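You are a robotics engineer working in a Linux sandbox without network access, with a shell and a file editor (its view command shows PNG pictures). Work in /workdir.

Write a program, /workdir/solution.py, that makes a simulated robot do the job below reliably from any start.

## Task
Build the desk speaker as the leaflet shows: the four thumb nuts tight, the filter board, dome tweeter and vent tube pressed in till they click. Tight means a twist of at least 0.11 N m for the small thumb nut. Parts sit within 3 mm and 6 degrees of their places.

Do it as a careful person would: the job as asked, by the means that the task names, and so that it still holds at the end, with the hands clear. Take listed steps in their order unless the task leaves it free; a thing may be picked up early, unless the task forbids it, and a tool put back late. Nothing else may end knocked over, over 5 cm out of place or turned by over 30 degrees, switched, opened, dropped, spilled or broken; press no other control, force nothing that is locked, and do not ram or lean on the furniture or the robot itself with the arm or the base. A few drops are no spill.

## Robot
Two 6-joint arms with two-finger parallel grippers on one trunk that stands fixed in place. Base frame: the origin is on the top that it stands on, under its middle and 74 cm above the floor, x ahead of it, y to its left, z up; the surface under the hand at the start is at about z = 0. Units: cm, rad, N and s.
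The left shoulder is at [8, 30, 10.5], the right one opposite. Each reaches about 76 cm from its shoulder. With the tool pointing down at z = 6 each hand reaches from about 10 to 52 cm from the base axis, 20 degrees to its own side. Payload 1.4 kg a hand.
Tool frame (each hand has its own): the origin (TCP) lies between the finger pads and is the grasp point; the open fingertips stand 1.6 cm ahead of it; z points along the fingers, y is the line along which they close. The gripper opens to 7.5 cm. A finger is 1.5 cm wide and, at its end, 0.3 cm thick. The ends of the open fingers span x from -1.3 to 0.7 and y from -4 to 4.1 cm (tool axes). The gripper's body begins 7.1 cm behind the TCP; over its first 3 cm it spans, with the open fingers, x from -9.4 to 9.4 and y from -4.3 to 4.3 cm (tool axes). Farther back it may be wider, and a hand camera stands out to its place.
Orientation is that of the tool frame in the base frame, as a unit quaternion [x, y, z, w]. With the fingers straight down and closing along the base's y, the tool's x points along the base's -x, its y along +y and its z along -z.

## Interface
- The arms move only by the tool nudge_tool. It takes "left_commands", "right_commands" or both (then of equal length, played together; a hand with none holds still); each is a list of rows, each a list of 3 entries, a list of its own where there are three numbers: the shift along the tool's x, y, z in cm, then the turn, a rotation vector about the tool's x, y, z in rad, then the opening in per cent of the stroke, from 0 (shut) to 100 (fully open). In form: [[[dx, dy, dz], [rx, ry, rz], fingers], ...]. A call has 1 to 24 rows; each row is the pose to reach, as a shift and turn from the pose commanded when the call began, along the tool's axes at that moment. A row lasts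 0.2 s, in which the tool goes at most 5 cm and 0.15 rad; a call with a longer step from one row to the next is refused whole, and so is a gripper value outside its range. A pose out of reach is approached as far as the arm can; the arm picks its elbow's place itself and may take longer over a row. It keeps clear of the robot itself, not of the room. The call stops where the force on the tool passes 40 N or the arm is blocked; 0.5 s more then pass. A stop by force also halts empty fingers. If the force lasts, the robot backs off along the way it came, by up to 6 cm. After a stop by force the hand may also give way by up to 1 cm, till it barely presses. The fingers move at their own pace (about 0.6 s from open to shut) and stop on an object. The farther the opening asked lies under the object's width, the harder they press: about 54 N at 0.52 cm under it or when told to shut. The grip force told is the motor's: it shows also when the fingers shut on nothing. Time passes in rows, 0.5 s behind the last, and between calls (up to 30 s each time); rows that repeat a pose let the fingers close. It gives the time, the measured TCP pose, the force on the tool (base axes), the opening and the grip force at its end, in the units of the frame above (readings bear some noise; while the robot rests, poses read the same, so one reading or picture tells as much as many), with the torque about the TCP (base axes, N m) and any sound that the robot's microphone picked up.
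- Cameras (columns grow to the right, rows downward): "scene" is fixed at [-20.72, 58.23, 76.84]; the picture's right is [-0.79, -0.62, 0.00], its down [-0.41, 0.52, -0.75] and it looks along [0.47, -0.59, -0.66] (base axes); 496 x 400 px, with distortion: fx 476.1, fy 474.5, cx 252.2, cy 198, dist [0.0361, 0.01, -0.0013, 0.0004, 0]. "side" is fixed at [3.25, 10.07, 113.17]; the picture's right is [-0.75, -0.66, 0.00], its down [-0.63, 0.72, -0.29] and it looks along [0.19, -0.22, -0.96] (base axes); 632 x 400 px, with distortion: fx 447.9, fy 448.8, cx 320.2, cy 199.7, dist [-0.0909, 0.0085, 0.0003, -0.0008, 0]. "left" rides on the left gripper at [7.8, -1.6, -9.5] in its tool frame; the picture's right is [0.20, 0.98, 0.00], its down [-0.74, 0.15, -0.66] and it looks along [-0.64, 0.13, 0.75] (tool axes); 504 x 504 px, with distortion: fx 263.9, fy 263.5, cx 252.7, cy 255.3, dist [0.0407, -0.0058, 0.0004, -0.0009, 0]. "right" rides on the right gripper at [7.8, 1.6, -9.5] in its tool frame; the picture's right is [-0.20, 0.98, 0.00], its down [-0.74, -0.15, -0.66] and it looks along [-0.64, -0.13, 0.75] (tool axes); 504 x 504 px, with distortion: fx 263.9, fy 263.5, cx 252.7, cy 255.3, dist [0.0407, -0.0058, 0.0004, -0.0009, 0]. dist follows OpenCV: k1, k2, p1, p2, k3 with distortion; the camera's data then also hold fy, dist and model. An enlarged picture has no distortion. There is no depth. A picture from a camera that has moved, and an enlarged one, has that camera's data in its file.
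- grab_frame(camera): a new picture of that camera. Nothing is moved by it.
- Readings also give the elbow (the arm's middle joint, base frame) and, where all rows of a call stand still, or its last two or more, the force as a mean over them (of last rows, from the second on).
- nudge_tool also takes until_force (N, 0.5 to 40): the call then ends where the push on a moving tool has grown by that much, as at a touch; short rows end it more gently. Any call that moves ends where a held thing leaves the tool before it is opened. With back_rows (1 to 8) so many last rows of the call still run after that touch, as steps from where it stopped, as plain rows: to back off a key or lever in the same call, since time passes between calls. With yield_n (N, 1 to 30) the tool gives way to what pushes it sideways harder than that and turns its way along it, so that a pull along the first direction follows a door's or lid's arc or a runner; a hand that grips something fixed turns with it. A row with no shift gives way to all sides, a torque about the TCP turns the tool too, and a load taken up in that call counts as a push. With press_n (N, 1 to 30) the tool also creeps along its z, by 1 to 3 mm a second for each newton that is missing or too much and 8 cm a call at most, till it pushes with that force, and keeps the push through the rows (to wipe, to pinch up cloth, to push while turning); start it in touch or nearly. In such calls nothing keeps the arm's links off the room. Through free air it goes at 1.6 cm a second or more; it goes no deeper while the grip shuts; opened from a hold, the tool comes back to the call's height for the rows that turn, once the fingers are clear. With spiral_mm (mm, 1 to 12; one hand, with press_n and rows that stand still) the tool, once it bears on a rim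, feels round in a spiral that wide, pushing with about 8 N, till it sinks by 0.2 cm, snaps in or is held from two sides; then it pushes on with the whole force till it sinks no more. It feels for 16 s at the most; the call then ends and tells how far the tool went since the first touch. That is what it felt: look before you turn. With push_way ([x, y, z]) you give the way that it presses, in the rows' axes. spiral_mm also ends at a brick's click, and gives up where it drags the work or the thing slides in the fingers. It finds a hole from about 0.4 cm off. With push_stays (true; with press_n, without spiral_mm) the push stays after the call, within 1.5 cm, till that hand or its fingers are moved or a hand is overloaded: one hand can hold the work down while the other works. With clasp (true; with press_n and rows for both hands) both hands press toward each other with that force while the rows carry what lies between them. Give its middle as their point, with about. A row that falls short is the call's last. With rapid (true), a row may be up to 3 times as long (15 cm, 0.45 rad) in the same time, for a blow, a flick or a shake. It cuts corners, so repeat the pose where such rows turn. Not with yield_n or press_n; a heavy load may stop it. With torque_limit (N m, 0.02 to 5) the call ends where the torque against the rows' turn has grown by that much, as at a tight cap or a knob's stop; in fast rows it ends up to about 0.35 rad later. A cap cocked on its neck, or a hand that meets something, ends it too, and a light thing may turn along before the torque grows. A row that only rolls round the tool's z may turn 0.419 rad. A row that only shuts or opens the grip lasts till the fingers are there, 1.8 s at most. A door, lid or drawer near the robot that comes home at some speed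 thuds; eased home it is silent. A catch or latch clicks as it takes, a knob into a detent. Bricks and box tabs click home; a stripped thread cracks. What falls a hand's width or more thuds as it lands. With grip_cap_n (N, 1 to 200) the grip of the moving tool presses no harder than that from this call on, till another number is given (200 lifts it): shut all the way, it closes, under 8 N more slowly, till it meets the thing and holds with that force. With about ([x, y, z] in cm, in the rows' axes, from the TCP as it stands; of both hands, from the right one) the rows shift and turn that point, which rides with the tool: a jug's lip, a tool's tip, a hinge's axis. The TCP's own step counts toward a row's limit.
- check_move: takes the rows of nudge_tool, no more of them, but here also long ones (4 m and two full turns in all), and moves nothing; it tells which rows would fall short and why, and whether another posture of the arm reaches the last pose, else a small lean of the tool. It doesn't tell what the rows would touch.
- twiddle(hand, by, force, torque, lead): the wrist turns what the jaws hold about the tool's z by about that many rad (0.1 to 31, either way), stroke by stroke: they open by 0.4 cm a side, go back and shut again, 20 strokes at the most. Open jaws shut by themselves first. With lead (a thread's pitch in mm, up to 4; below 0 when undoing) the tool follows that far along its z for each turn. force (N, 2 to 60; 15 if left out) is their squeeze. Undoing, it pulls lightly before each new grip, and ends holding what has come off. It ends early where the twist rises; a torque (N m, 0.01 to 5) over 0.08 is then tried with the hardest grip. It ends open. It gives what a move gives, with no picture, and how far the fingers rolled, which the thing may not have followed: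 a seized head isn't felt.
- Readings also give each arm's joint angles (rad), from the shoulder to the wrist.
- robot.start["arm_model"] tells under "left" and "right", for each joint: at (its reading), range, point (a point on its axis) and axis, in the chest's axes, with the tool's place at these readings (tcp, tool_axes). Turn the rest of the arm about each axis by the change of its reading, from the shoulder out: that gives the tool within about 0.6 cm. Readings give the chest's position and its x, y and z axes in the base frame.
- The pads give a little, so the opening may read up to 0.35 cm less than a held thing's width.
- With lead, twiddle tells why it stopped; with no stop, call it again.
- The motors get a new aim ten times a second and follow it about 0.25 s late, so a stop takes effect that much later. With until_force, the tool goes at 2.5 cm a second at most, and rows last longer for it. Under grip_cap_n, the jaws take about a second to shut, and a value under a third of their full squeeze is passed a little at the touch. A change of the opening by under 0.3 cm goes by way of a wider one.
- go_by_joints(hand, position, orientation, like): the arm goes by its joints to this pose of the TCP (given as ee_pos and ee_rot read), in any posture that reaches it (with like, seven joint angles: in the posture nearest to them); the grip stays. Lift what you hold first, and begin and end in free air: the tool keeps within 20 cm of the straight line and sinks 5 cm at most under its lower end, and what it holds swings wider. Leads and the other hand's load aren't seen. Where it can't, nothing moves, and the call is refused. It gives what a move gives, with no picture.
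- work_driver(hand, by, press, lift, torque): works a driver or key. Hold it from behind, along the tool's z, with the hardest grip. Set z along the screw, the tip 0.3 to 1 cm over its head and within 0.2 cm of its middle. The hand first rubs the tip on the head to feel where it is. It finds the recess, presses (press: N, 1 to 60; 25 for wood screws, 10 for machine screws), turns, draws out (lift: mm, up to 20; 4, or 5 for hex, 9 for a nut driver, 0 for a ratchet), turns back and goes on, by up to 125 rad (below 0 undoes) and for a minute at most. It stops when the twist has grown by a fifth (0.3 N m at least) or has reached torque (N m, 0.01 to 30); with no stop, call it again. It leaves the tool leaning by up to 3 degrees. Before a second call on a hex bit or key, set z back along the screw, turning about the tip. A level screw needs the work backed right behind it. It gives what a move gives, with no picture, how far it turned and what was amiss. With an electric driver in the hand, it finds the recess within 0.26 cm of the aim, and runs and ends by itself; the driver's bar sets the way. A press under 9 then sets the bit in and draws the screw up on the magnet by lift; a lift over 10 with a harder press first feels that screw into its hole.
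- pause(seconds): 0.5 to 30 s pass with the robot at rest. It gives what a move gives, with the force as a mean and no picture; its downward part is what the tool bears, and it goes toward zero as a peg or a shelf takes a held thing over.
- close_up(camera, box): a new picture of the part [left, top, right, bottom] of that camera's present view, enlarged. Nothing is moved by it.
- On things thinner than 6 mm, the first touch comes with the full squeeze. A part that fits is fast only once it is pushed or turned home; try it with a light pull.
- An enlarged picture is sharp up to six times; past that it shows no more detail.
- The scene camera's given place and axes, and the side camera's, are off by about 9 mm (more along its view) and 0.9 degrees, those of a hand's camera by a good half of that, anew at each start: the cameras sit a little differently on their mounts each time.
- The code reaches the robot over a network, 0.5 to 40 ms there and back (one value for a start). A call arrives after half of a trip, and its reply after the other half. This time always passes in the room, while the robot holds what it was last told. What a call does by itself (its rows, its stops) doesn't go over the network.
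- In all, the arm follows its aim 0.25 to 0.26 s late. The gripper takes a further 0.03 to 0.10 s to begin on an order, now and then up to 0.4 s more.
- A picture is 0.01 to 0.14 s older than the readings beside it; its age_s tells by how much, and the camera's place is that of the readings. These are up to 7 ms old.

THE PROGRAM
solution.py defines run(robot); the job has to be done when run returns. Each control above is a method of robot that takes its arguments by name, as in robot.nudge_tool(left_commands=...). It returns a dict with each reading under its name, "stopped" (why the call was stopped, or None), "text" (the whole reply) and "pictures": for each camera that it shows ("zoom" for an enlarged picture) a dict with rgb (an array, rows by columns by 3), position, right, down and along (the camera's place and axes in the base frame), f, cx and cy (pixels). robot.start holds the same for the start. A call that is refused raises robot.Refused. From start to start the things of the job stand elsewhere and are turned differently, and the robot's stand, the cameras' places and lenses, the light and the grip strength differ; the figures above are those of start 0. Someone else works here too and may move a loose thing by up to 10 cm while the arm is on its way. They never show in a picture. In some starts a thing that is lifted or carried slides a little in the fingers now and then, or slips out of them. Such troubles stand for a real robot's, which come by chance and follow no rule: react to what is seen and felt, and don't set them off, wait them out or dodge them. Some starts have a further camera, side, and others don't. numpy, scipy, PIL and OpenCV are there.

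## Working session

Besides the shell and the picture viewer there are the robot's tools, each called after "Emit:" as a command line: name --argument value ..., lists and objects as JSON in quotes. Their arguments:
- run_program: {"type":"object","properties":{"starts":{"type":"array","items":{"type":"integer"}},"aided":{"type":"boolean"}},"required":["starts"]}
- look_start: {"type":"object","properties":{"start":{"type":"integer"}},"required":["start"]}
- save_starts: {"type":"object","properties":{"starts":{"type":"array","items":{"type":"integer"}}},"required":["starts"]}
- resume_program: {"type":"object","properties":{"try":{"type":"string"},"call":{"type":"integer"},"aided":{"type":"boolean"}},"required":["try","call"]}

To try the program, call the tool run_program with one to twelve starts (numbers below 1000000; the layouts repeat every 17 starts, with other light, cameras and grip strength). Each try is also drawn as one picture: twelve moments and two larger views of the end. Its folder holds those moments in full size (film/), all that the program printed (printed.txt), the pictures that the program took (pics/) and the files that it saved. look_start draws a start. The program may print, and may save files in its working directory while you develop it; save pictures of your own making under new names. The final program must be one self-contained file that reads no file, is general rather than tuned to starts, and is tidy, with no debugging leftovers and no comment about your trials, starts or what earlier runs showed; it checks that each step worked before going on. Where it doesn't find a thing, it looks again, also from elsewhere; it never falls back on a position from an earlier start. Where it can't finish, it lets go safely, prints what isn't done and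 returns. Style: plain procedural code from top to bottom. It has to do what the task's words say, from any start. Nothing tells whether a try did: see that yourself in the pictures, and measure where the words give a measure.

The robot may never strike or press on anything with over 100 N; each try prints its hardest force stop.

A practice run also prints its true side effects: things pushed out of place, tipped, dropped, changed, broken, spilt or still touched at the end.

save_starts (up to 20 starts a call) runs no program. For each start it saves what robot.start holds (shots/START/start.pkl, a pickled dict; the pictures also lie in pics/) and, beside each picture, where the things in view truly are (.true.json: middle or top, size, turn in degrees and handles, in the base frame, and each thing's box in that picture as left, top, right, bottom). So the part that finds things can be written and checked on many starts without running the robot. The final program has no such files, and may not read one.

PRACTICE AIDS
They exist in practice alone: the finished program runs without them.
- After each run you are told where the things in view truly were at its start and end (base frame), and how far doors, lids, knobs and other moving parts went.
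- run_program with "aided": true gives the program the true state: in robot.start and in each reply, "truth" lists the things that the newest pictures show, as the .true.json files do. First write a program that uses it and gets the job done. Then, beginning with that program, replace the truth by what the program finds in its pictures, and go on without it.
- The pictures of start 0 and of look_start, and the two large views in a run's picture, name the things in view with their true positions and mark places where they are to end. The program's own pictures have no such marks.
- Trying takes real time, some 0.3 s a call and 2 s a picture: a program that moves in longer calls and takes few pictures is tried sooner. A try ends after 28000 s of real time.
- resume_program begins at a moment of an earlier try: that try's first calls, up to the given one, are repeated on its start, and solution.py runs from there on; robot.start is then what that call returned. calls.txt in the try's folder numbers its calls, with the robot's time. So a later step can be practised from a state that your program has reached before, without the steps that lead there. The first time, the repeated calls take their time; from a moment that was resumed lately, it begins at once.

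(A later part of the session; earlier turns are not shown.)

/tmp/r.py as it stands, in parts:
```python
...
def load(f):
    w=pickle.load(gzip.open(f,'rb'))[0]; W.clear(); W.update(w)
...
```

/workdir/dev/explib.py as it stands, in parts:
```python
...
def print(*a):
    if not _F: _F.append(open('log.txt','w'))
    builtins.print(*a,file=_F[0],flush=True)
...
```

```bash
cd /workdir; dev/sum.sh 017; grep -n "blocked\|leant" runs/017_start*/log.txt | cut -c1-400 | head -20; cat dev/devlib.py | head -150
```

```text
85 BEGIN ,,,,,,..|0:r16eeep?|1:r16ep+|2:r0eep+!+|3:r0ep+|4:r0ep+|5:r16ep+|6:r0ep+|7:l8eep+|8:r8 SLID(driver) ep+|9:r0 SLID(nut)  SLID(nut) ep+[r-8 4.6]ttT|10:r0ep+[r-8 4.7]ttT|11:r8eeep+[r0 4.3]tttT|12:r0ep+[r-8 4.6]tttT|13:r8ep+|14:l48 lost(tweeter) ..r16ep+ || t=994.4 calls [535] rss 202 cpu 112 wall 2073
86 BEGIN ,,,,,,.....|0:l8 lost(board) ..l8>l0ep+|1:l24ep+|2:l0ep+!+|3:l8ep+|4:l8 lost(dowel) ...,..l24ep+|5:l0ep+|6:l0ep+|7:l24 dropped(baffle)  lost(baffle) ?!?|8:l8eeeep?|9:l16ep?[l0 4.1](loose)[l8 3.9](loose)[l16 3.8](loose)[l0 4.1](loose) FAILED(9) |10:l36ep?[l0 4.1](loose)[l8 4.1](loose)[l16 3.5](loose)[l0 4.1](loose) FAILED(10) |11:l24ep?[l0 4.2](loose)[l-8 4.3](loose)[l8 3.9](loose)[l16 3.8](loose) FAILED(11) |12:r36ep?[l0 4.1] lost(nut) .......,.,.,.,,.,..,.,,, FAILED(12) |13:l0eeeeeeeel0eeeeeeeel0eeeeeeeel0eeeeeee || t=1659.6 calls [962] rss 217 cpu 390 wall 3202
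87 BEGIN ,,,,,,..|0: BRING r0>*l0ep?|1:r-8>l8ep+|2:l0 SLID(brace) ep+!?!?|3:l0ep+|4:l8ep+|5:l-16*l24*ep?!?|6:l-24r36>*l0ep+|7:r24>l36 SLID(baffle)  FAILED(7)  || t=556.4 calls [381] rss 198 cpu 78 wall 956
88 BEGIN ,,,,,,...|0:r16ep?|1:r0ep+|2:r0eep+|3:r0ep+|4:r8ep+|5:r8ep+|6:r0ep+|7:l8e SLID(baffle) ep+|8:l8ep+|9:r0ep+[r-8 4.5]tttT|10:r0ep?[r0 4.3]tttT|11:r0ep+[r0 4.2]tttT|12:r0ep+[r16 3.0]ttT|13:r8ep+|14:l0 lost(tweeter) l0ep+ || t=992.6 calls [499] rss 200 cpu 111 wall 2039
89 BEGIN ,,,,,,.......|0:l0eeep?|1:r16>l8ep+|2:l0ep+!+|3:l-8ep+|4:l24ep+|5:l24ep+|6:l32ep+|7:l44eep+|8:l0ep+|9:l0ep+[l-8 4.5]ttT|10:l8ep+[l0 4.2]ttT|11:l0ep+[l-8 4.5]tttT|12:l24ep+[l0 4.2]ttT|13:l0ep+!+|14:l0ep+!+ || t=982.6 calls [522] rss 203 cpu 119 wall 1946
90 BEGIN ,, lost(driver) ,,,,BEGIN ,,,,,,..........,,|0:l16eeep+|1:r16l24ep+|2:r8ep?!? lost(brace) ..........,.*,.,,,..,,,., FAILED(2) |3:l44 lost(dowel) ....r8r16r8r8r16........,...,.,,NOPLANr8NOPLANl36ep+|4:NOPLANr24NOPLANr24NOPLANr16NOPLANr24NOPLANr16NOPLANr16...........,,..,NOPLANr-24NOPLANr16NOPLANr16NOPLANr-24.....,....,....,NOPLANr16NOPLANr16NOPLANr16NOPLANr16 FAILED(4) |5:NOPLANr0NOPLANr0NOPLANr16NOPLANr0NOPLANr8NOPLANr0........,..,..,.NOPLANr0NOPLANr0NOPLANr-8NOPLANr0.......NOPLANl8 lost(dowel) .....,...,,..,.,.,...,,,NOPLANr8NOPLANr16NOPLANr0 FAILED(5) |6:NOPLANr0NOPLANr8NOPLANr0NOPLANr16NOPLANr0NOPLANr0...........,.,,.NOPLANr16NOPLANr0NOPLANr0NOPLANr-8......,.NOPLANl24 lost(dowel) .....,......,.,,.,.,,,,,NOPLANr8NOPLANr0NOPLANr8 FAILED(6) |7:l8eeee SLID(baffle) ep+!+!?!?r8l8ep+!+!? || t=2182.3 calls [1071] rss 243 cpu 692 wall 3201
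92 BEGIN ,,,,,,..|0:r24> lost(board) r32>r16ep+|1:r16ep+|2:r0ep+!+|3:r0ep+|4:r0ep+|5:r0ep+|6:r8ep+|7:l8ep+|8:l8ep+|9:r0ep+[r0 4.2]ttT|10:r24ep+[r0 4.2]ttT|11:r0ep+[r0 4.2]tttT|12:r0ep+[l0 4.2]ttT|13:r8ep+|14:l8ep+ || t=961.0 calls [501] rss 203 cpu 115 wall 1880
94 BEGIN ~,,,,,,......,...,.,.|0:l0ep+|1:r0> lost(ring) .l-24>*r-8>**~**~**~**~**~**~**~r-16>~l-16>**l0ep+|2:l0ep+!+|3:l-16*ep+|4:l0~l8*l0~l0***l0*~l0.......,..,.,,..r40ep+|5:r-8*ep+|6:....,l0ep+|7:l32>l8ep+|8:l0ep+|9:l8ep+[l-8 4.7]ttT|10:l16ep+[l0 4.3]ttT|11:l24ep+[l0 3.9]tttT|12:l32ep+[l0 4.3]tttT|13:l16ep+|14:l24ep+ || t=1286.9 calls [762] rss 211 cpu 319 wall 2581
95 BEGIN ,,,,,,.........|0:r0>l0 MOVED(board) l0eee POP eeep+|1:l24ep+|2:l0ep+!+|3:l0ep+|4:l0ep+|5:l8ep+|6:l24eeep+|7:l24ep+|8:l0ep+|9:l0*ep+[l-8 4.3]ttT|10:l0ep?[l-8 4.5]ttT|11:l24eeep+[l-8 4.3]ttT|12:r32l44eeeeeeeel0ep+[l0 4.2]ttT|13:l8ep+!+|14:l8ep+ || t=1192.6 calls [654] rss 206 cpu 135 wall 2293
98 BEGIN ~,,,,,,.......,,,...,|0: BRING r0>l16 lost(driver) ep?|1:l0**ep+|2:l0ep+|3:l0ep+|4:l16 lost(dowel) ..,...,..,,,.,....,,.,,,l36eep?!?|5:...NOPLAN DRAG(none) ........,.,..,., FAILED(5) |6:NOPLAN DRAG(none) ,........,.,.,,. FAILED(6) |7:r40> SLID(baffle) l8 lost(baffle) .l16ep+|8:l24ep+|9:l0ep+[l-8 4.6]ttT|10:l0ep+[l-8 4.6]tttT|11:l8ep+[l-8 4.3]tttT|12:r-32>*l0ep+[l0 4.2]ttT|13:l24ep+!+|14:NOPLAN DRAG l36ep+ || t=1272.0 calls [662] rss 227 cpu 225 wall 2461
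101 BEGIN ,,,,,,.|0:l8eep?|1:r0>l8ep+|2:l0ep+!+|3:l0ep+|4:l8ep+|5:l24ep+|6:r16ep+|7:l16ep+|8:l0ep+|9:l0ep+[l-8 4.5]tttT|10:l32ep+[l-8 4.3]ttT|11:l16ep+[l-8 4.6]tttT|12:l32ep+[l-8 4.5]ttttT|13:r36ep+|14:l0ep+ || t=961.9 calls [500] rss 203 cpu 102 wall 1885
104 BEGIN ,,,,,,..|0: BRING  BRING  BRING r0>**l0l16* lost(board) .l16* lost(board) .l8 lost(board) l16* lost(board)  lost(tweeter) .........*,,,,..,,.l16ep+|1:r0>l0ep+|2:l0ep?!?|3:l0ep+|4:l-16*l8ep?!?|5:l24ep+|6:l44l-24* lost(dowel) r36>*l0ep+|7:r36 lost(baffle) ..r24>l8ep+|8:NOPLAN DRAG  lost(driver) .l32*ep+|9:l0ep+[l-8 4.6]ttttT|10:l0ep+[l-8 4.7]tttT|11:l24ep?[l0 4.2]ttT|12:l36eep?[l-8 4.5]tttT|13:l24ep+|14:NOPLAN DRAG r36>l0ep+ || t=1450.1 calls [790] rss 212 cpu 211 wall 2729
runs/017_start104/log.txt:265:[79] nudge_tool right t=134.4 rows 15  at [  1.51 -14.85   5.79] lag [ 0.18  0.15 -0.08] F [-0.3, 2.5, 0.6] gap 5.97 0.0  the right forearm leant on something, up to 9 N
runs/017_start86/log.txt:748:[259] nudge_tool left t=413.5 rows 14  at [19.25 22.78 21.56] lag [ 6.37 -4.97 -9.76] F [-0.4, -0.5, -1.4] gap 0.0 40.4 stopped in row 11 (left hand): the arm was blocked; the comman the left upper arm leant on something, up to 12 N stops so far: 1
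runs/017_start94/log.txt:70:[12] goal blocked [ 0.85 -3.59]
runs/017_start94/log.txt:71:[12] goal blocked [ 0.15 -3.59]
runs/017_start94/log.txt:590:[186] goal blocked [ 0.85 -7.66]
runs/017_start94/log.txt:591:[186] goal blocked [ 0.15 -7.66]
runs/017_start94/log.txt:790:[296] goal blocked [ 0.85 -4.67]
runs/017_start94/log.txt:791:[296] goal blocked [ 0.15 -4.67]
runs/017_start94/log.txt:828:[318] goal blocked [ 0.85 -1.84]
runs/017_start94/log.txt:829:[318] goal blocked [ 0.15 -1.84]
runs/017_start94/log.txt:872:[341] goal blocked [ 1.83 -1.23]
runs/017_start94/log.txt:873:[341] goal blocked [ 0.85 -1.23]
runs/017_start94/log.txt:874:[341] goal blocked [ 0.15 -1.23]
runs/017_start98/log.txt:35:[12] goal blocked [ 0.85 -3.04]
runs/017_start98/log.txt:36:[12] goal blocked [ 0.15 -3.04]
import builtins, time, pickle, os, gzip
np.set_printoptions(precision=2, suppress=True, linewidth=200)
DEV = dict(file=None, calls=[], n=0, pics=0, truth={}, save=True, t0=time.time(), cpu0=time.process_time(), max_calls=1400, max_pics=560, max_cpu=900, max_wall=3200)
class Budget(BaseException): pass
SHORT={'desk speaker cabinet':'cabinet','damping ring':'ring','window brace':'brace','walnut dowel':'dowel','front baffle':'baffle','bass driver':'driver','filter board':'board','small thumb nut':'nut','dome tweeter':'tweeter','bass vent tube':'tube'}
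def note(*a):
    if DEV['file'] is None: DEV['file'] = open('log.txt', 'w')
    builtins.print(f"[{DEV['n']}]", *a, file=DEV['file'], flush=True)
def truth_error(thing):
    L = [t for t in DEV['truth'] or [] if SHORT.get(t['name']) == thing['kind'] and 'centre' in t]
    if not L: return ''
    T = where(thing); c = apply(T, thing['shape']['middle'])
    t = min(L, key=lambda t: np.linalg.norm(c - t['centre']))
    return f"err {c - t['centre']} tilt {t['tilt']}"
def note_found(thing):
    T = where(thing); note('FOUND', thing['kind'], T[:3, 3], f"yaw {np.degrees(np.arctan2(T[1,0],T[0,0])):.0f}", truth_error(thing))
START = int(os.getcwd().split('start')[-1]) if 'start' in os.getcwd() else -1
DEV['skip'] = {}; DEV['fits'] = []
def note_fit(view, thing, T, best, blur, cov, others):
    keep_fit(dict(n=DEV['n'], pic=view['pic'], camera=view['camera']['name'], balance=view['balance'], kind=thing['kind'], state=thing.get('state'), body=thing['shape'], T=T, cov=cov, others=others, fitted=best[1], share=best[0]))
    d = untwist(inv(T) @ best[1])
    note('fit', view['camera']['name'], f"pic{view.get('pic')}", thing['kind'], thing.get('state', ''), f"share {best[0]:.2f} col {best[3]:.2f} blur {blur:.1f} d", d[:3], np.degrees(d[3:]).round(1))
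    view.setdefault('fits', []).append((thing['shape'], best[1], scene_of(view, thing), best[0]))
    if DEV['save'] and view['focal'][0] > 280 and view['camera']['name'] in HANDS: cv2.imwrite(f"f{view['pic']:03d}.jpg", overlay(view))
def overlay(view):
    img = np.clip(view['smooth'][:, :, ::-1], 0, 255).astype(np.uint8).copy()
    for body, T, others, s in view.get('fits', []):
        for u in outline(view, body, T, others, 900)[1]: cv2.circle(img, tuple(np.round(u * 16).astype(int).tolist()), 9, (255, 0, 255) if s > .4 else (0, 0, 255), -1, cv2.LINE_AA, 4)
    return img
def note_call(name, arguments, reply):
    DEV['n'] += 1
    if DEV['n'] > DEV['max_calls'] or DEV['pics'] > DEV['max_pics'] or time.process_time() - DEV['cpu0'] > DEV['max_cpu'] or time.time() - DEV['t0'] > DEV['max_wall']: raise Budget()
    if reply.get('truth'): DEV['truth'] = reply['truth'] if isinstance(reply['truth'], list) else reply['truth']['things']
    DEV['all'].update({t['name']: t for t in DEV['truth'] or []})
    DEV['pics'] += len(reply.get('pictures') or {})
    keep = {k: v for k, v in reply.items() if k != 'pictures'}
    keep['pictures'] = {c: {a: b for a, b in p.items() if a != 'rgb'} for c, p in (reply.get('pictures') or {}).items()}
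    DEV['calls'].append((name, arguments, keep))
    if 'time' in reply:
        h = arguments.get('hand') or ('left' if 'left_commands' in arguments else 'right')
        extra = {k: v for k, v in arguments.items() if not k.endswith('commands') and k != 'hand'}
        odd = [l for l in reply['text'].split('\n') if not l.startswith(('time', 'left', 'right', 'chest', 'stopped')) or 'reach' in l]
        note(name, h, f"t={reply['time']:.1f} rows {len(arguments.get(h + '_commands', []))}", extra or '', 'at', where(W[h])[:3, 3], 'lag', (W[h]['aimed'] @ twist(np.r_[tuple(arguments[h + '_commands'][-1][:2])]))[:3, 3] - reply[h + '_ee_pos'] if name == 'nudge_tool' else '', 'F', reply[h + '_ft_force'], 'gap', reply[h + '_finger_gap'], reply[h + '_grasp_force'], (reply['stopped'] or '')[:62], *odd)
def note_end():
    pickle.dump(DEV['calls'], open('calls.pkl', 'wb')); pickle.dump(DEV['fits'], open('fits.pkl', 'wb'))
    for t in known(): note('end', t['kind'], t['state'], where(t)[:3, 3], truth_error(t))
    note('rss', __import__('resource').getrusage(0).ru_maxrss // 1024, 'cpu', time.process_time(), 'pics', DEV['pics'], 'wall', time.time() - DEV['t0'])
DEV['stop'] = 99; DEV['resume'] = None
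def checkpoint(k):
    W['step'] = k; note('CHECKPOINT step', k, 'call', DEV['n'], f"cpu {time.process_time() - DEV['cpu0']:.0f} wall {time.time() - DEV['t0']:.0f}")
    pickle.dump(({a: b for a, b in W.items() if a != 'robot'}, DEV['n'], DEV['pics'], DEV['all']), gzip.open(f'ck{k}.pkl', 'wb', 1))
def resumed(robot):
    if not DEV['resume']: return False
    w, DEV['n'], DEV['pics'], DEV['all'] = pickle.load(gzip.open(DEV['resume'], 'rb')); W.clear(); W.update(w, robot=robot)
    W.setdefault('clicked', False)
    for t in W['things']: t.setdefault('failed', [])
    for t in W['things']: t['shape'] = SHAPES['empty holder' if t['kind'] == 'holder' and t['state'] != 'missing' else t['kind']]
    return True
def truth_place(thing):
    """true place of the thing in the true cabinet's frame"""
    L = [t for t in DEV['truth'] or [] if SHORT.get(t['name']) == thing['kind'] and 'centre' in t]; c = DEV['all'].get('desk speaker cabinet')
    if not L or not c: return ''
    C = at(*c['centre'][:2], 0, np.radians(c['yaw'])); m = apply(inv(where(one('cabinet'))) @ where(thing), thing['shape']['middle'])
    t = min(L, key=lambda t: np.linalg.norm(apply(inv(C), t['centre']) - m))
    return f"TRUE in cabinet {apply(inv(C), t['centre'])} foot {t['foot_top_z']} yaw {t['yaw'] - c['yaw']:.0f} tilt {t['tilt']} cabinet {c['centre']} {c['yaw']}"
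DEV['all'] = {}

def keep_fit(f):
    names = {id(b): k for k, b in SHAPES.items()}; names.update({id(b): k for k, b in enumerate(LIMBS)}); names[id(MAST)] = 'MAST'
    for h in HANDS: names[id(W[h]['shape'])] = (h, W[h]['drawn'])
    f['body'] = names.get(id(f['body']), f['kind']); f['others'] = [(names.get(id(b)), T) for b, T in f['others']]; DEV['fits'].append(f)
def body_of(k): return gripper_shape(*k) if isinstance(k, tuple) else MAST if k == 'MAST' else LIMBS[k] if isinstance(k, int) else SHAPES[k]
def go_on(k):
    note('FAILED', k, STEPS[k][0]); return STEPS[k][0] not in ('baffle', 'driver') and not W['left']['load'] and not W['right']['load']
```

```bash
cd /workdir; sed -n 735,775p runs/017_start86/log.txt | cut -c1-260; python3 - <<'E'
import pickle
c=pickle.load(open('runs/017_start86/calls.pkl','rb'))
print(c[258][2]['text'])
for k in (257,258): print(c[k][2]['left_joint angles'])
E
```

```text
[249] PLAN baffle ('left', 2, 24, 12, True, 2.06)
[249] travel left [-0.5   0.84  0.86  1.13  1.7   0.15] 61
[250] nudge_tool left t=399.1 rows 17  at [49.7  55.71  6.79] lag [ 0.1   0.2  -0.05] F [-2.6, -1.2, -0.7] gap 4.36 0.1 
[251] fit left pic103 baffle loose share 0.78 col 1.00 blur 3.0 d [ 0.   -0.09  0.04] [-0.  -0.2 -0. ]
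[252] nudge_tool left t=401.9 rows 11  at [50.18 56.38  3.56] lag [0.05 0.07 0.21] F [-0.9, -0.1, 0.3] gap 4.36 0.0 
[253] fit left pic104 baffle loose share 0.83 col 0.98 blur 0.9 d [0.03 0.03 0.02] [-0.  -0.1 -0. ]
[254] nudge_tool left t=404.4 rows 9  at [50.16 56.45  3.36] lag [ 0.07 -0.01  0.  ] F [-4.0, -2.1, -0.9] gap 4.36 0.0 
[254] settle [ 0.07 -0.01  0.01] [ 0.09 -0.19  0.14]
[255] nudge_tool left t=405.5 rows 2  at [50.2  56.44  3.49] lag [-0.05  0.01 -0.12] F [-1.8, -1.4, 0.1] gap 3.09 52.5 
[256] nudge_tool left t=407.0 rows 5  at [49.61 56.    6.28] lag [0.61 0.42 1.19] F [-5.3, -4.0, -4.5] gap 3.09 52.0 
[257] fit left pic105 baffle held share 0.85 col 1.00 blur 4.4 d [0.03 0.03 0.  ] [-0.   0.1 -0.2]
[257] travel left [ 0.62 -0.34  2.13  1.05  1.83  0.67] 93
[258] nudge_tool left t=410.9 rows 14  at [39.09 35.07 28.16] lag [0.46 0.05 0.94] F [4.6, 0.0, 2.8] gap 3.09 51.8 
[259] nudge_tool left t=413.5 rows 14  at [19.25 22.78 21.56] lag [ 6.37 -4.97 -9.76] F [-0.4, -0.5, -1.4] gap 0.0 40.4 stopped in row 11 (left hand): the arm was blocked; the comman the left upper arm leant on something, up to 12 N stops so far: 1
[259] travel left [ 0.62 -0.34  2.13  1.05  1.83  0.67] 19
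[260] nudge_tool left t=415.3 rows 6  at [25.85 18.13 12.17] lag [-0.13 -0.17 -0.51] F [0.6, 0.9, 1.4] gap 0.0 40.0  stops so far: 1
[261] fit left pic106 cabinet loose share 0.35 col 0.94 blur 2.0 d [ 0.03  0.14 -0.04] [ 0.   0.1 -0.5]
[261] fit left pic106 cabinet loose share 0.35 col 0.93 blur 15.7 d [ 0.03  0.16 -0.03] [-0.  -0.  -0.7]
[261] fit left pic106 cabinet loose share 0.07 col 0.90 blur 76.6 d [-1.74 -1.49  0.02] [-0.   0.  17.6]
[262] fit scene pic107 cabinet loose share 0.42 col 0.98 blur 1.0 d [-0.02  0.04  0.  ] [ 0.  0. -0.]
[262] dropped baffle
[262] lost baffle [32.44 18.2  10.28]
[263] nudge_tool left t=417.2 rows 2  at [25.89 18.23 13.57] lag [-0.03 -0.11 -0.1 ] F [-1.4, 0.2, -1.5] gap 0.0 39.9  stops so far: 1
[264] nudge_tool left t=418.5 rows 2  at [25.93 18.22 13.66] lag [-0.08 -0.1  -0.19] F [-0.5, 0.0, 0.7] gap 4.49 0.0  stops so far: 1
[265] fit left pic108 cabinet loose share 0.31 col 0.96 blur 1.2 d [ 0.04  0.04 -0.02] [0.  0.  0.1]
[265] fit left pic108 baffle loose share 0.20 col 0.96 blur 4.0 d [-0.17 -0.02 -1.22] [ 0.3 -0.2 -0.2]
[265] fit left pic108 baffle loose share 0.13 col 0.95 blur 17.0 d [-0.73 -0.88 -0.88] [ 1.5 -6.8 -6.9]
[265] PLACED baffle None [-0. -0.  0.] [ 0. -0.  0.] False TRUE in cabinet [ 5.91 -4.32  9.3 ] foot [6.6, 11.9] yaw -4 tilt 6 cabinet [31.5, 17.9, 3.6] -176.0
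[266] nudge_tool left t=420.6 rows 2  at [25.93 18.21 13.66] lag [-0.07 -0.09 -0.19] F [0.2, -0.2, 0.2] gap 1.95 0.1  stops so far: 1
[267] nudge_tool left t=423.4 rows 11  at [25.85 17.98 10.83] lag [-0.1  -0.07 -0.12] F [-0.2, 0.1, -0.3] gap 1.95 0.0  stops so far: 1
[267] settle [-0.11 -0.07 -0.13] [-0.01  0.13  0.28]
[268] nudge_tool left t=425.7 rows 9  at [25.82 17.92 10.74] lag [-0.07 -0.01 -0.04] F [0.5, -0.1, 0.7] gap 1.95 0.1  stops so far: 1
[268] settle [-0.08 -0.01 -0.04] [ 0.21  0.07 -0.21]
[269] nudge_tool left t=427.4 rows 6 {'until_force': 14} at [26.16 17.7  10.47] lag [-0.45  0.18 -2.62] F [-0.4, 0.9, -0.2] gap 1.95 0.0 stopped in row 6 (left hand): the force on the tool changed by stops so far: 1
[269] PRESS baffle 14 0.3679669888145263 False
[270] nudge_tool left t=428.3 rows 2  at [25.98 17.81 11.06] lag [-0.24  0.12  0.25] F [-0.9, 0.9, -3.3] gap 1.95 0.0  stops so far: 1
[271] nudge_tool left t=429.4 rows 2  at [25.97 17.77 11.07] lag [-0.23  0.15  0.24] F [-0.4, 0.8, -1.3] gap 4.03 0.2  stops so far: 1
[272] nudge_tool left t=430.2 rows 1  at [26.27 17.49 11.22] lag [-0.31  0.3   0.07] F [1.9, -0.7, 0.9] gap 4.03 0.1  stops so far: 1
[273] fit left pic109 cabinet loose share 0.37 col 0.95 blur 1.3 d [ 0.02  0.06 -0.08] [-0.   0.1 -0.2]
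[273] fit left pic109 baffle loose share 0.11 col 0.90 blur 4.5 d [-0.1  -0.24 -0.75] [-1.8 -0.6  1.5]
[273] PLACED baffle None [-0.    0.    0.37] [ 0. -0.  0.] False TRUE in cabinet [ 5.72 -4.21  9.3 ] foot [6.6, 11.9] yaw 356 tilt 6 cabinet [31.5, 17.9, 3.6] -176.0
time: 413.5
left_ee_pos: [18.74, 23.28, 21.6]
left_ee_rot: [-0.05, 0.97, -0.022, 0.238]
left_ft_force: [-0.4, -0.5, -1.4]
left_moment: [0.0, -0.01, 0.01]
left_finger_gap: 0.0
left_grasp_force: 40.4
left_joint angles: [0.586, -0.637, 0.0, 1.888, 1.468, 1.813, 0.637]
left_elbow: [-5.26, 37.74, 31.61]
right_ee_pos: [28.88, -48.73, 26.23]
right_ee_rot: [0.337, 0.895, -0.08, 0.282]
right_ft_force: [0.8, -0.9, 0.8]
right_moment: [0.01, 0.0, -0.02]
right_finger_gap: 2.44
right_grasp_force: 0.0
right_joint angles: [-0.714, -0.166, 0.0, 1.478, 1.237, 1.527, 0.019]
right_elbow: [4.2, -28.61, 36.65]
left joints allow a turn about the tool's z of: [1.396, -1.571]
the left upper arm leant on something, up to 12 N
chest position: [0.0, 0.0, 10.51]
chest axes: [[1.0, 0.0, 0.0], [0.0, 1.0, 0.0], [0.0, 0.0, 1.0]]
stops so far: 1
stopped in row 11 (left hand): the arm was blocked; the commanded pose is now the measured one
[-0.106, 0.127, 0.0, 1.063, 1.492, 1.74, 0.328]
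[0.586, -0.637, 0.0, 1.888, 1.468, 1.813, 0.637]
```

```bash
cd /workdir; grep -n "CHECKPOINT" runs/017_start90/log.txt | head -5; sed -n 1,130p runs/017_start90/log.txt | grep -v "^\S* try\|leaflet" | cut -c1-220
```

```text
581:[84] CHECKPOINT step 0 call 84 cpu 70 wall 353
652:[123] CHECKPOINT step 1 call 123 cpu 78 wall 474
710:[154] CHECKPOINT step 2 call 154 cpu 83 wall 572
1177:[225] CHECKPOINT step 3 call 225 cpu 139 wall 825
1737:[350] CHECKPOINT step 4 call 350 cpu 205 wall 1167
[1] pause right t=1.1 rows 0 {'seconds': 0.5} at [ 39.62 -29.6   12.2 ] lag  F [0.2, -0.7, -0.8] gap 7.48 0.0 
[2] FOUND cabinet [25.85  2.35  0.  ] yaw -82 err [1.25 0.45 0.  ] tilt 0
[2] FOUND driver [22.79 31.44 -0.  ] yaw 0 err [ 1.79  1.14 -0.14] tilt 0
[3] fit side pic2 cabinet loose share 0.74 col 0.95 blur 9.7 d [ 1.87 -1.98 -0.51] [-0.2 -0.5  0.9]
[3] fit side pic2 driver loose share 0.74 col 0.83 blur 1.7 d [-0.35 -0.39  0.21] [ 0.1 -0.2  0.3]
[3] bolts 20.5 0.03770880800069368 0.018391883702564026 2.438773818178531
[5] travel left [0.   0.15 1.59 1.35 1.57 0.  ] 14
[6] nudge_tool left t=15.8 rows 4  at [34.14 29.88 13.78] lag [-0.14  0.12  0.22] F [3.9, -1.0, 1.7] gap 7.48 0.1 
[7] nudge_tool left t=18.1 rows 9  at [34.01 29.88 13.64] lag [ 0.13 -0.    0.14] F [0.0, -0.5, -0.3] gap 7.48 0.0 
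[8] nudge_tool left t=19.0 rows 2  at [34.   29.85 13.64] lag [ 0.01  0.03 -0.  ] F [-0.5, 0.0, -0.2] gap 7.48 0.0 
[9] fit left pic5 gripper  share 0.39 col 0.94 blur 24.8 d [-0.3   0.08 -0.2 ] [0.3 0.1 0. ]
[10] nudge_tool left t=20.4 rows 2  at [33.99 29.8  13.67] lag [ 0.02  0.08 -0.03] F [-1.8, -0.2, -0.6] gap 2.53 0.1 
[11] fit left pic6 gripper  share 0.23 col 0.98 blur 2.4 d [-0.03  0.02 -0.03] [-0.1  0.1 -0.3]
[11] travel left [-0.7  -0.16  1.49  1.22  1.57  0.  ] 27
[12] nudge_tool left t=23.2 rows 10  at [29.16 49.24 25.92] lag [-0.21  0.09  0.08] F [-1.9, -0.1, -3.0] gap 2.53 0.0 
[12] travel right [0.   0.15 1.59 1.35 1.57 0.  ] 16
[13] nudge_tool right t=24.6 rows 4  at [ 34.06 -29.84  14.05] lag [-0.06 -0.16 -0.05] F [4.4, 0.6, 1.1] gap 7.48 0.1 
[14] nudge_tool right t=26.9 rows 9  at [ 34.08 -29.79  14.02] lag [-0.02 -0.05  0.03] F [-0.7, 0.0, -0.8] gap 7.48 0.0 
[15] nudge_tool right t=27.8 rows 2  at [ 34.08 -29.79  14.02] lag [-0.  0. -0.] F [-0.6, 0.6, -0.3] gap 7.48 0.1 
[16] fit right pic7 gripper  share 0.31 col 0.97 blur 24.8 d [ 0.1  -0.12  0.18] [-0.  -0.  -0.3]
[17] nudge_tool right t=29.4 rows 2  at [ 34.09 -29.76  14.03] lag [-0.01 -0.03 -0.01] F [0.2, -0.1, 0.8] gap 2.56 0.0 
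[18] fit right pic8 gripper  share 0.27 col 0.87 blur 2.5 d [ 0.03 -0.05 -0.02] [ 0.1 -0.1  0.7]
[18] travel right [-0.7  -0.16  1.49  1.22  1.57  0.  ] 27
[19] nudge_tool right t=32.1 rows 10  at [ 28.93 -49.56  25.72] lag [0.02 0.23 0.28] F [1.1, -1.6, 1.8] gap 2.56 0.2 
[19] travel left [ 0.3  -0.22  1.96  1.4   1.57  0.  ] 33
[20] nudge_tool left t=35.2 rows 12  at [22.43 24.95 14.18] lag [-0.19  0.03 -0.18] F [1.5, -0.1, 1.2] gap 2.53 0.1 
[20] scan left 9.663479391058445
[21] fit left pic9 cabinet loose share 0.88 col 0.99 blur 51.9 d [0.82 0.53 0.13] [ 3.6 -1.1  1.5]
[21] fit left pic9 driver loose share 0.95 col 0.94 blur 11.3 d [-0.17  0.4   0.4 ] [0.8 0.  0.3]
[21] bolts 22.75 1.3280238549744756 0.051038003415674424 12.586512759775037
[21] bolt turn 22.630036132629513
[21] FOUND baffle [48.21 34.15  1.  ] yaw 90 err [ 0.21  0.46 -0.2 ] tilt 0
[21] FOUND ring [47.96 -5.31  0.  ] yaw 0 err [0.06 0.49 0.  ] tilt 0
[21] FOUND tweeter [24.48 44.56 -0.01] yaw -0 err [ 0.08  0.46 -0.06] tilt 0
[21] FOUND board [40.6  10.99 -0.  ] yaw -25 err [ 0.1   0.69 -0.  ] tilt 0
```

```bash
cd /workdir; sed -n 130,600p runs/017_start90/log.txt | grep -v "^\S* try\|leaflet\|nudge_tool\|bolts" | cut -c1-170 | head -190
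```

```text
[21] travel left [ 0.19 -0.05  1.76  1.3   1.56  1.81] 23
[22] scan left 10.913291546329898
[23] fit left pic10 cabinet loose share 0.96 col 1.00 blur 30.7 d [-0.19  0.78 -0.24] [0.7 0.1 0.4]
[23] fit left pic10 baffle loose share 0.46 col 0.91 blur 2.8 d [-0.01 -0.04 -0.34] [0.2 0.5 0.1]
[23] fit left pic10 driver loose share 0.00 col 0.00 blur 0.9 d [0. 0. 0.] [0. 0. 0.]
[23] fit left pic10 driver loose share 0.00 col 0.00 blur 45.5 d [0. 0. 0.] [0. 0. 0.]
[23] lost driver [21.11 31.27  0.02]
[23] travel left [ 0.93 -0.03  1.73  1.33  1.58  0.05] 28
[24] scan left 8.227075088413544
[25] fit left pic11 cabinet loose share 0.79 col 0.98 blur 4.6 d [1.39 0.18 0.3 ] [ 0.4 -1.1  0.3]
[25] fit left pic11 ring loose share 0.86 col 0.91 blur 2.0 d [-0.08  0.08 -0.06] [-0.   0.1 -0. ]
[25] fit left pic11 board loose share 0.65 col 0.84 blur 0.6 d [ 0.02 -0.02 -0.05] [-0.1  0.   0.8]
[25] FOUND dowel [ 20.04 -27.89  -0.  ] yaw 0 err [-0.86  0.41 -0.  ] tilt 0
[25] travel left [-0.68 -0.16  1.46  1.17  1.58  0.05] 42
[26] travel right [1.08 0.06 1.48 1.31 1.54 0.79] 46
[27] scan right 9.563215427418838
[28] fit right pic12 cabinet loose share 0.89 col 0.99 blur 37.9 d [1.61 0.34 0.66] [-1.4 -0.1  0.3]
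[28] fit right pic12 baffle loose share 0.58 col 0.95 blur 1.1 d [0.04 0.05 0.07] [ 0.2 -0.3  0.1]
[28] fit right pic12 ring loose share 0.96 col 0.90 blur 1.6 d [-0.04  0.05 -0.02] [0. 0. 0.]
[28] fit right pic12 tweeter loose share 0.00 col 0.00 blur 2.3 d [0. 0. 0.] [0. 0. 0.]
[28] fit right pic12 board loose share 0.69 col 0.81 blur 0.3 d [ 0.   -0.01 -0.03] [-0.  0. -0.]
[28] FOUND holder [ 34.32 -14.73   0.  ] yaw -90 
[28] FOUND nut [ 45.68 -21.92  -0.  ] yaw -0 err [-0.72  0.88 -0.  ] tilt 0
[28] FOUND nut [ 58.6  -24.76  -0.  ] yaw 0 err [-0.8   0.94 -0.  ] tilt 0
[28] FOUND dowel [ 51.75 -18.44  -0.  ] yaw -0 err [-0.85  0.86 -0.  ] tilt 0
[28] travel right [ 0.85 -0.01  1.71  1.41  1.54 -0.05] 19
[29] scan right 12.539972631666707
[30] fit right pic13 cabinet loose share 0.82 col 0.97 blur 5.0 d [ 0.34  0.67 -0.14] [ 0.5 -0.9  0.2]
[30] fit right pic13 holder loose share 0.93 col 0.99 blur 1.1 d [-0.01 -0.01  0.05] [ 0.  -0.1  0. ]
[30] fit right pic13 brace loose share 0.75 col 1.00 blur 3.1 d [-0.03 -0.03  0.01] [-0.  -0.  -0.1]
[30] fit right pic13 ring loose share 0.65 col 0.74 blur 2.0 d [-0.02 -0.02 -0.05] [-0.   0.1 -0. ]
[30] fit right pic13 tweeter loose share 0.32 col 0.70 blur 1.4 d [ 0.02  0.   -0.01] [-0.  0. -0.]
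[30] fit right pic13 board loose share 0.55 col 0.78 blur 0.4 d [ 0.03 -0.02 -0.06] [-0.1  0.  -0.1]
[30] fit right pic13 nut loose share 0.75 col 0.93 blur 1.2 d [0.02 0.01 0.01] [-0. -0.  0.]
[30] fit right pic13 dowel loose share 0.84 col 0.83 blur 1.3 d [ 0.03 -0.01 -0.  ] [ 0. -0. -0.]
[30] travel right [ 0.69  0.05  1.45  1.35  1.6  -0.81] 18
[31] scan right 11.905725177016834
[32] fit right pic14 cabinet loose share 0.74 col 0.96 blur 4.0 d [-0.23  0.23 -0.01] [ 0.1  0.2 -0.1]
[32] fit right pic14 baffle loose share 0.38 col 0.96 blur 0.7 d [-0.01 -0.03 -0.04] [ 0.1 -0.1 -0. ]
[32] fit right pic14 baffle loose share 0.38 col 0.93 blur 18.4 d [-0.27  0.32  0.07] [-0.1 -0.1 -1.6]
[32] fit right pic14 holder loose share 0.85 col 0.99 blur 1.2 d [-0.02 -0.04  0.03] [-0. -0. -0.]
[32] fit right pic14 brace loose share 0.81 col 1.00 blur 1.0 d [0.02 0.02 0.01] [-0.  -0.2 -0. ]
[32] fit right pic14 ring loose share 0.80 col 0.86 blur 2.9 d [ 0.01 -0.02 -0.01] [-0.  0. -0.]
[32] fit right pic14 board loose share 0.62 col 0.75 blur 0.3 d [ 0.05 -0.01 -0.04] [-0.1 -0.  -0.3]
[32] fit right pic14 dowel loose share 0.94 col 0.90 blur 2.0 d [0.04 0.03 0.  ] [-0. -0.  0.]
[32] travel right [-0.72 -0.17  1.47  1.26  1.57 -0.02] 40
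[34] fit scene pic15 baffle loose share 0.39 col 0.96 blur 0.6 d [ 0.09 -0.02  0.38] [-0.6 -0.3  0.1]
[34] fit scene pic15 baffle loose share 0.40 col 0.96 blur 15.1 d [ 0.58 -0.29  0.08] [-0.  -0.1 -0.1]
[34] fit scene pic15 holder loose share 0.79 col 0.94 blur 0.6 d [-0.52  0.34 -0.48] [0.2 0.  0.2]
[35] fit side pic16 cabinet loose share 0.73 col 0.96 blur 0.3 d [ 0.24 -0.02  0.32] [-0.   0.  -0.1]
[35] fit side pic16 baffle loose share 0.38 col 0.94 blur 0.5 d [-0.55 -0.26  0.93] [-0.4 -0.2 -0.2]
[35] fit side pic16 baffle loose share 0.35 col 0.94 blur 12.5 d [ 0.36 -0.34  0.16] [-0.   0.  -0.6]
[35] fit side pic16 holder loose share 0.78 col 0.97 blur 0.4 d [ 0.18 -0.07  0.15] [-0.1 -0.  -0.2]
[36] pause right t=80.4 rows 0 {'seconds': 0.5} at [ 27.85 -49.36  26.39] lag  F [0.3, 0.5, -0.3] gap 2.56 0.1 
[37] FOUND baffle [50.44 34.23  0.77] yaw -90 err [ 2.43  0.52 -0.43] tilt 0
[37] FOUND driver [21.47 37.67 -0.  ] yaw 0 err [ 1.87  0.87 -0.14] tilt 0
[38] fit side pic18 baffle loose share 0.46 col 0.99 blur 10.4 d [ 1.82 -2.85 -0.55] [-0.5 -0.7  0.5]
[38] fit side pic18 driver loose share 0.63 col 0.79 blur 2.0 d [ 0.13 -0.36 -0.11] [ 0.  -0.4  0.3]
[38] FOUND cabinet [25.2   1.86  0.  ] yaw -82 err [ 0.6  -0.04  0.  ] tilt 0
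[38] FOUND holder [ 35.48 -15.52   0.  ] yaw -90 
[40] travel left [0.   0.15 1.59 1.35 1.57 0.  ] 27
[44] fit left pic21 gripper  share 0.45 col 0.94 blur 24.8 d [-0.35  0.1  -0.05] [0.4 0.1 0.1]
[46] fit left pic22 gripper  share 0.57 col 1.00 blur 2.4 d [-0.04  0.03 -0.01] [-0.   0.2  0.2]
[46] travel left [-0.7  -0.16  1.49  1.22  1.57 -0.  ] 26
[47] travel right [0.   0.15 1.59 1.35 1.57 0.  ] 27
[51] fit right pic23 gripper  share 0.26 col 0.95 blur 24.8 d [ 0.17 -0.15  0.15] [-0.3 -0.  -0.4]
[53] fit right pic24 gripper  share 0.36 col 0.99 blur 43.0 d [-0.91 -0.55  1.26] [ 0.3 -0.   0.4]
[53] travel right [-0.7  -0.16  1.49  1.22  1.57  0.  ] 26
[54] travel left [1.08 0.06 1.48 1.31 1.54 0.79] 46
[55] scan left 12.309768812223776
[56] fit left pic25 cabinet loose share 0.81 col 0.99 blur 38.0 d [ 2.95 -1.49  0.96] [ 1.2 -4.5  1.9]
[56] fit left pic25 baffle loose share 0.79 col 1.00 blur 4.0 d [ 0.04 -0.04  0.18] [0.4 0.  0.1]
[56] fit left pic25 holder loose share 0.86 col 1.00 blur 1.2 d [-0.1   0.01  0.03] [ 0.  -0.2  0.1]
[56] fit left pic25 brace loose share 0.79 col 1.00 blur 2.3 d [-0.03 -0.01 -0.  ] [-0.   0.1  0. ]
[56] FOUND ring [46.92 -5.76 -0.  ] yaw -0 err [-0.98  0.04 -0.  ] tilt 0
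[56] FOUND tube [ 49.07 -30.42  -0.  ] yaw 0 err [-0.63 -0.12 -0.05] tilt 0
[56] FOUND board [39.64 10.26 -0.  ] yaw -25 err [-0.86 -0.04 -0.  ] tilt 0
[56] FOUND nut [ 25.32 -37.52  -0.  ] yaw 0 err [-0.58  0.18 -0.  ] tilt 0
[56] FOUND nut [ 41.53 -29.2   -0.  ] yaw 0 err [-0.77  0.2  -0.  ] tilt 0
[56] FOUND dowel [ 20.23 -28.31  -0.  ] yaw 0 err [-0.67 -0.01 -0.  ] tilt 0
[56] FOUND dowel [ 40.55 -36.9   -0.  ] yaw 0 err [-0.75  0.2  -0.  ] tilt 0
[56] travel left [ 0.92 -0.05  1.48  1.23  1.57  0.05] 15
[57] scan left 11.970168728210165
[58] fit left pic26 cabinet loose share 0.80 col 0.99 blur 7.4 d [-0.41  0.71 -0.03] [0.6 0.3 0.4]
[58] fit left pic26 holder loose share 0.89 col 1.00 blur 0.6 d [ 0.   -0.02  0.02] [-0.1 -0.2  0. ]
[58] fit left pic26 brace loose share 0.80 col 1.00 blur 0.5 d [-0.   -0.01 -0.01] [-0.  -0.2 -0. ]
[58] fit left pic26 ring loose share 0.92 col 0.96 blur 2.0 d [ 0.02  0.01 -0.01] [-0. -0. -0.]
[58] fit left pic26 tube loose share 0.73 col 0.97 blur 1.4 d [-0.06  0.02 -0.  ] [-0.  0. -0.]
[58] fit left pic26 board loose share 0.59 col 0.86 blur 0.7 d [ 0.07  0.03 -0.03] [-0.1  0.   0.1]
[58] fit left pic26 nut loose share 0.51 col 0.81 blur 0.7 d [ 0.01 -0.   -0.  ] [-0. -0.  0.]
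[58] fit left pic26 nut loose share 0.69 col 0.78 blur 0.7 d [-0.02  0.02 -0.  ] [-0. -0.  0.]
[58] fit left pic26 dowel loose share 0.78 col 0.90 blur 0.9 d [ 0.01 -0.02  0.  ] [-0. -0.  0.]
[58] fit left pic26 dowel loose share 0.92 col 0.59 blur 0.8 d [ 0.02 -0.02 -0.  ] [ 0. -0.  0.]
[58] travel left [-0.28  0.    1.7   1.31  1.58  0.04] 32
[59] scan left 10.660207315482042
[60] fit left pic27 baffle loose share 0.74 col 1.00 blur 8.4 d [-0.26 -0.86 -0.52] [-1.1  0.3 -0.1]
[60] fit left pic27 driver loose share 0.85 col 0.99 blur 16.5 d [-0.04 -0.12  0.32] [0.5 0.3 0.1]
[60] bolt turn 29.536875428962233
[60] FOUND tweeter [22.53 44.12 -0.01] yaw -0 err [-1.87  0.02 -0.06] tilt 0
[60] travel left [-0.68 -0.16  1.46  1.16  1.59  0.03] 20
[61] travel right [1.08 0.06 1.48 1.31 1.54 0.79] 47
[62] scan right 17.132718293040153
[63] fit right pic28 cabinet loose share 0.88 col 0.99 blur 36.4 d [ 1.2  -0.13  1.51] [-1.3 -0.2  0.6]
[63] fit right pic28 baffle loose share 0.75 col 1.00 blur 1.1 d [-0.   -0.01 -0.14] [-0.2  0.   0. ]
[63] fit right pic28 holder loose share 0.83 col 0.96 blur 0.8 d [0.01 0.02 0.02] [ 0.  -0.1 -0.1]
[63] fit right pic28 driver loose share 0.58 col 0.77 blur 1.1 d [0.22 0.28 0.2 ] [ 0.2  0.  -0.3]
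[63] fit right pic28 brace loose share 0.88 col 1.00 blur 0.5 d [ 0.02 -0.01 -0.  ] [-0.   0.3 -0.1]
[63] fit right pic28 ring loose share 0.93 col 0.92 blur 1.5 d [ 0.02 -0.03 -0.  ] [-0. -0. -0.]
[63] fit right pic28 tube loose share 0.74 col 0.97 blur 2.3 d [-0.03  0.01 -0.01] [0. 0. 0.]
[63] fit right pic28 board loose share 0.62 col 0.81 blur 0.3 d [-0.01 -0.01 -0.02] [-0.  0. -0.]
[63] FOUND nut [ 45.75 -22.8   -0.  ] yaw -0 err [-0.65  0.   -0.  ] tilt 0
[63] FOUND nut [ 58.67 -25.6   -0.  ] yaw -0 err [-0.73  0.1  -0.  ] tilt 0
[63] FOUND dowel [ 51.81 -19.3   -0.  ] yaw -0 err [-0.79  0.   -0.  ] tilt 0
[63] travel right [ 1.18  0.47  0.9   1.25  1.54 -0.02] 27
[64] scan right 13.757043481836405
[65] fit right pic29 cabinet loose share 0.78 col 0.97 blur 19.8 d [ 0.84  0.2  -0.32] [ 0.  -0.9 -0.4]
[65] fit right pic29 baffle loose share 0.74 col 0.99 blur 1.2 d [-0.04 -0.22  0.54] [0.  0.7 0.2]
[65] fit right pic29 driver loose share 0.69 col 0.81 blur 1.0 d [-0.27 -0.01  0.42] [0.5 0.3 0.1]
[65] fit right pic29 tweeter loose share 0.75 col 0.81 blur 1.3 d [ 0.01 -0.   -0.09] [-0.2 -0.  -0. ]
[65] fit right pic29 board loose share 0.62 col 0.84 blur 0.8 d [ 0.01  0.21 -0.15] [0.1 0.1 0. ]
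[65] travel right [ 0.86 -0.    1.39  1.39  1.54 -0.03] 28
[66] scan right 12.86180031442174
[67] fit right pic30 cabinet loose share 0.73 col 0.97 blur 5.3 d [ 0.42  0.27 -0.16] [-0.1 -0.4 -0.3]
[67] fit right pic30 baffle loose share 0.71 col 0.95 blur 0.6 d [-0.04 -0.06  0.1 ] [0.  0.1 0.1]
[67] fit right pic30 holder loose share 0.89 col 1.00 blur 1.1 d [-0.05  0.02 -0.01] [0. 0. 0.]
[67] fit right pic30 driver loose share 0.60 col 0.78 blur 0.5 d [-0.07  0.04  0.15] [0.2 0.1 0.1]
[67] fit right pic30 brace loose share 0.65 col 1.00 blur 0.7 d [0.06 0.01 0.01] [ 0.  -0.3 -0.1]
[67] fit right pic30 ring loose share 0.89 col 0.91 blur 2.1 d [ 0.04 -0.04 -0.01] [-0. -0. -0.]
[67] fit right pic30 tweeter loose share 0.80 col 0.72 blur 1.0 d [ 0.01 -0.   -0.07] [-0.1  0.  -0. ]
[67] fit right pic30 board loose share 0.69 col 0.81 blur 0.2 d [ 0.03 -0.   -0.02] [-0.  0. -0.]
[67] fit right pic30 dowel loose share 0.66 col 0.88 blur 1.5 d [ 0.04 -0.01  0.  ] [-0. -0.  0.]
[67] travel right [-0.73 -0.12  1.4   1.32  1.56 -0.03] 38
[69] fit scene pic31 baffle loose share 0.49 col 0.99 blur 0.3 d [-0.07  0.05 -0.08] [-0.  0. -0.]
[69] fit scene pic31 holder loose share 0.81 col 0.94 blur 0.9 d [-0.44  0.07 -0.35] [ 0.1 -0.  -0.2]
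[69] fit scene pic31 driver loose share 0.61 col 0.78 blur 0.3 d [-0.03 -0.01  0.02] [-0. -0. -0.]
[70] fit side pic32 cabinet loose share 0.76 col 0.97 blur 0.2 d [0.01 0.01 0.06] [-0.1 -0.  -0. ]
[70] fit side pic32 baffle loose share 0.44 col 0.99 blur 0.2 d [ 0.02 -0.01  0.02] [-0. -0. -0.]
[70] fit side pic32 baffle loose share 0.44 col 0.99 blur 12.5 d [ 0.01 -0.03  0.03] [ 0.  -0.  -0.5]
[70] fit side pic32 holder loose share 0.78 col 0.97 blur 0.2 d [ 0.05 -0.    0.06] [-0. -0. -0.]
[70] fit side pic32 driver loose share 0.72 col 0.81 blur 0.2 d [-0.02 -0.02  0.02] [-0.  0.  0.]
[70] tile side 297.2901792919916 [ 53.  -32.    0.5]
[71] fit side pic33 holder loose share 0.71 col 0.95 blur 0.6 d [0.24 0.11 0.28] [-0.1 -0.   0. ]
[71] fit side pic33 tube loose share 0.73 col 0.97 blur 4.6 d [-0.16  0.14 -0.15] [ 0.1 -0.1  0. ]
[71] fit side pic33 nut loose share 0.75 col 0.91 blur 2.0 d [ 0.18 -0.23 -0.01] [ 0. -0.  0.]
[71] fit side pic33 nut loose share 0.81 col 0.92 blur 1.8 d [ 0.05 -0.06 -0.02] [ 0.  0. -0.]
[71] fit side pic33 nut loose share 0.77 col 0.91 blur 2.2 d [ 0.07 -0.09 -0.07] [ 0.   0.1 -0. ]
[71] fit side pic33 dowel loose share 0.85 col 0.73 blur 3.0 d [ 0.05 -0.12  0.01] [ 0. -0.  0.]
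[71] fit side pic33 dowel loose share 0.86 col 0.85 blur 2.3 d [ 0.07 -0.04  0.01] [-0.  0. -0.]
[71] tile side 283.71770318206 [  5.  -43.    0.5]
[72] tile scene 279.3060276046095 [53.  37.   0.5]
[73] fit scene pic35 baffle loose share 0.71 col 1.00 blur 0.5 d [ 0.09 -0.05 -0.04] [-0.1 -0.2  0. ]
[73] fit scene pic35 board loose share 0.83 col 0.84 blur 0.5 d [ 0.04 -0.05  0.05] [-0.1 -0.  -0. ]
[73] tile side 224.18786675314666 [47.  37.   0.5]
[74] fit side pic36 cabinet loose share 0.81 col 0.87 blur 0.5 d [0.05 0.08 0.11] [-0.2 -0.  -0.2]
[74] fit side pic36 baffle loose share 0.68 col 1.00 blur 0.7 d [ 0.06  0.05 -0.08] [-0.1 -0.1 -0.1]
[74] fit side pic36 driver loose share 0.72 col 0.94 blur 0.5 d [ 0.07  0.04 -0.05] [-0.  -0.  -0.1]
[74] bolt turn -0.5758844985974179
[74] fit side pic36 tweeter loose share 0.39 col 0.86 blur 3.3 d [-0.04 -0.12 -0.01] [-0.1 -0.  -0. ]
[74] tile scene 192.16880459841022 [-6.  40.   0.5]
[75] fit scene pic37 driver loose share 0.78 col 0.88 blur 0.5 d [ 0.2   0.06 -0.2 ] [ 0.1 -0.1  0.1]
[75] bolt turn -1.0314466557061905
[75] fit scene pic37 tweeter loose share 0.51 col 0.85 blur 2.6 d [-0.01 -0.06 -0.12] [-0.1 -0.1 -0. ]
[75] tile scene 154.781532229641 [ -5.  -13.    0.5]
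[76] tile side 116.41368276246865 [12.  53.   0.5]
[77] fit side pic39 baffle loose share 0.74 col 1.00 blur 0.3 d [ 0.    0.01 -0.02] [ 0. -0. -0.]
[77] fit side pic39 driver loose share 0.75 col 0.94 blur 0.3 d [ 0.01 -0.02 -0.05] [-0.  -0.1  0. ]
[77] bolt turn 1.3537457904063217
[77] fit side pic39 tweeter loose share 0.51 col 0.89 blur 3.3 d [-0.02 -0.1  -0.02] [-0.1 -0.  -0. ]
[77] tile side 94.78306447359103 [36.   0.   0.5]
[78] fit side pic40 cabinet loose share 0.85 col 0.95 blur 0.3 d [-0.03  0.03 -0.04] [-0.   0.1  0. ]
[78] fit side pic40 holder loose share 0.84 col 0.98 blur 0.3 d [ 0.02  0.02 -0.01] [0. 0. 0.]
[78] fit side pic40 brace loose share 0.91 col 0.97 blur 0.5 d [ 0.04  0.03 -0.  ] [-0.  -0.1  0. ]
[78] fit side pic40 ring loose share 0.74 col 0.85 blur 4.0 d [ 0.05 -0.02  0.01] [-0. -0. -0.]
[78] fit side pic40 board loose share 0.76 col 0.84 blur 0.4 d [0.04 0.03 0.01] [ 0.  -0.   0.1]
[78] fit side pic40 dowel loose share 0.79 col 0.97 blur 2.3 d [ 0.01 -0.   -0.  ] [ 0.  0. -0.]
[78] tile side 89.56707555748768 [ 65.  -54.    0.5]
[79] fit side pic41 dowel loose share 0.94 col 0.71 blur 2.1 d [-0. -0. -0.] [ 0. -0. -0.]
[79] tile scene 57.654394641851894 [ 22.  -44.    0.5]
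[80] fit scene pic42 holder loose share 0.69 col 0.92 blur 0.4 d [ 0.01  0.02 -0.  ] [0.  0.  0.1]
[80] fit scene pic42 nut loose share 0.64 col 0.94 blur 1.6 d [ 0.   -0.18  0.01] [ 0. -0.  0.]
[80] fit scene pic42 nut loose share 0.85 col 0.94 blur 1.2 d [-0.01 -0.02  0.07] [-0. -0.  0.]
[80] fit scene pic42 dowel loose share 0.97 col 0.76 blur 2.0 d [ 0.01 -0.03 -0.02] [ 0. -0.  0.]
[80] fit scene pic42 dowel loose share 0.92 col 0.80 blur 1.7 d [-0.02 -0.05  0.06] [-0.  0. -0.]
[80] travel left [-1.2  -0.25  1.96  1.34  1.56  0.04] 25
[81] scan left 107.26623479330905
[82] fit left pic43 driver loose share 0.90 col 0.95 blur 3.7 d [0.06 0.38 0.28] [-0.  -0.3  0. ]
[82] bolt turn 0.07863818784316123
[82] fit left pic43 tweeter loose share 0.68 col 0.98 blur 4.8 d [-0.05 -0.14 -0.22] [-1.1  0.4 -0. ]
[82] travel left [-0.75  0.    1.71  1.28  1.58 -1.72] 31
[83] scan left 66.75459796997866
```

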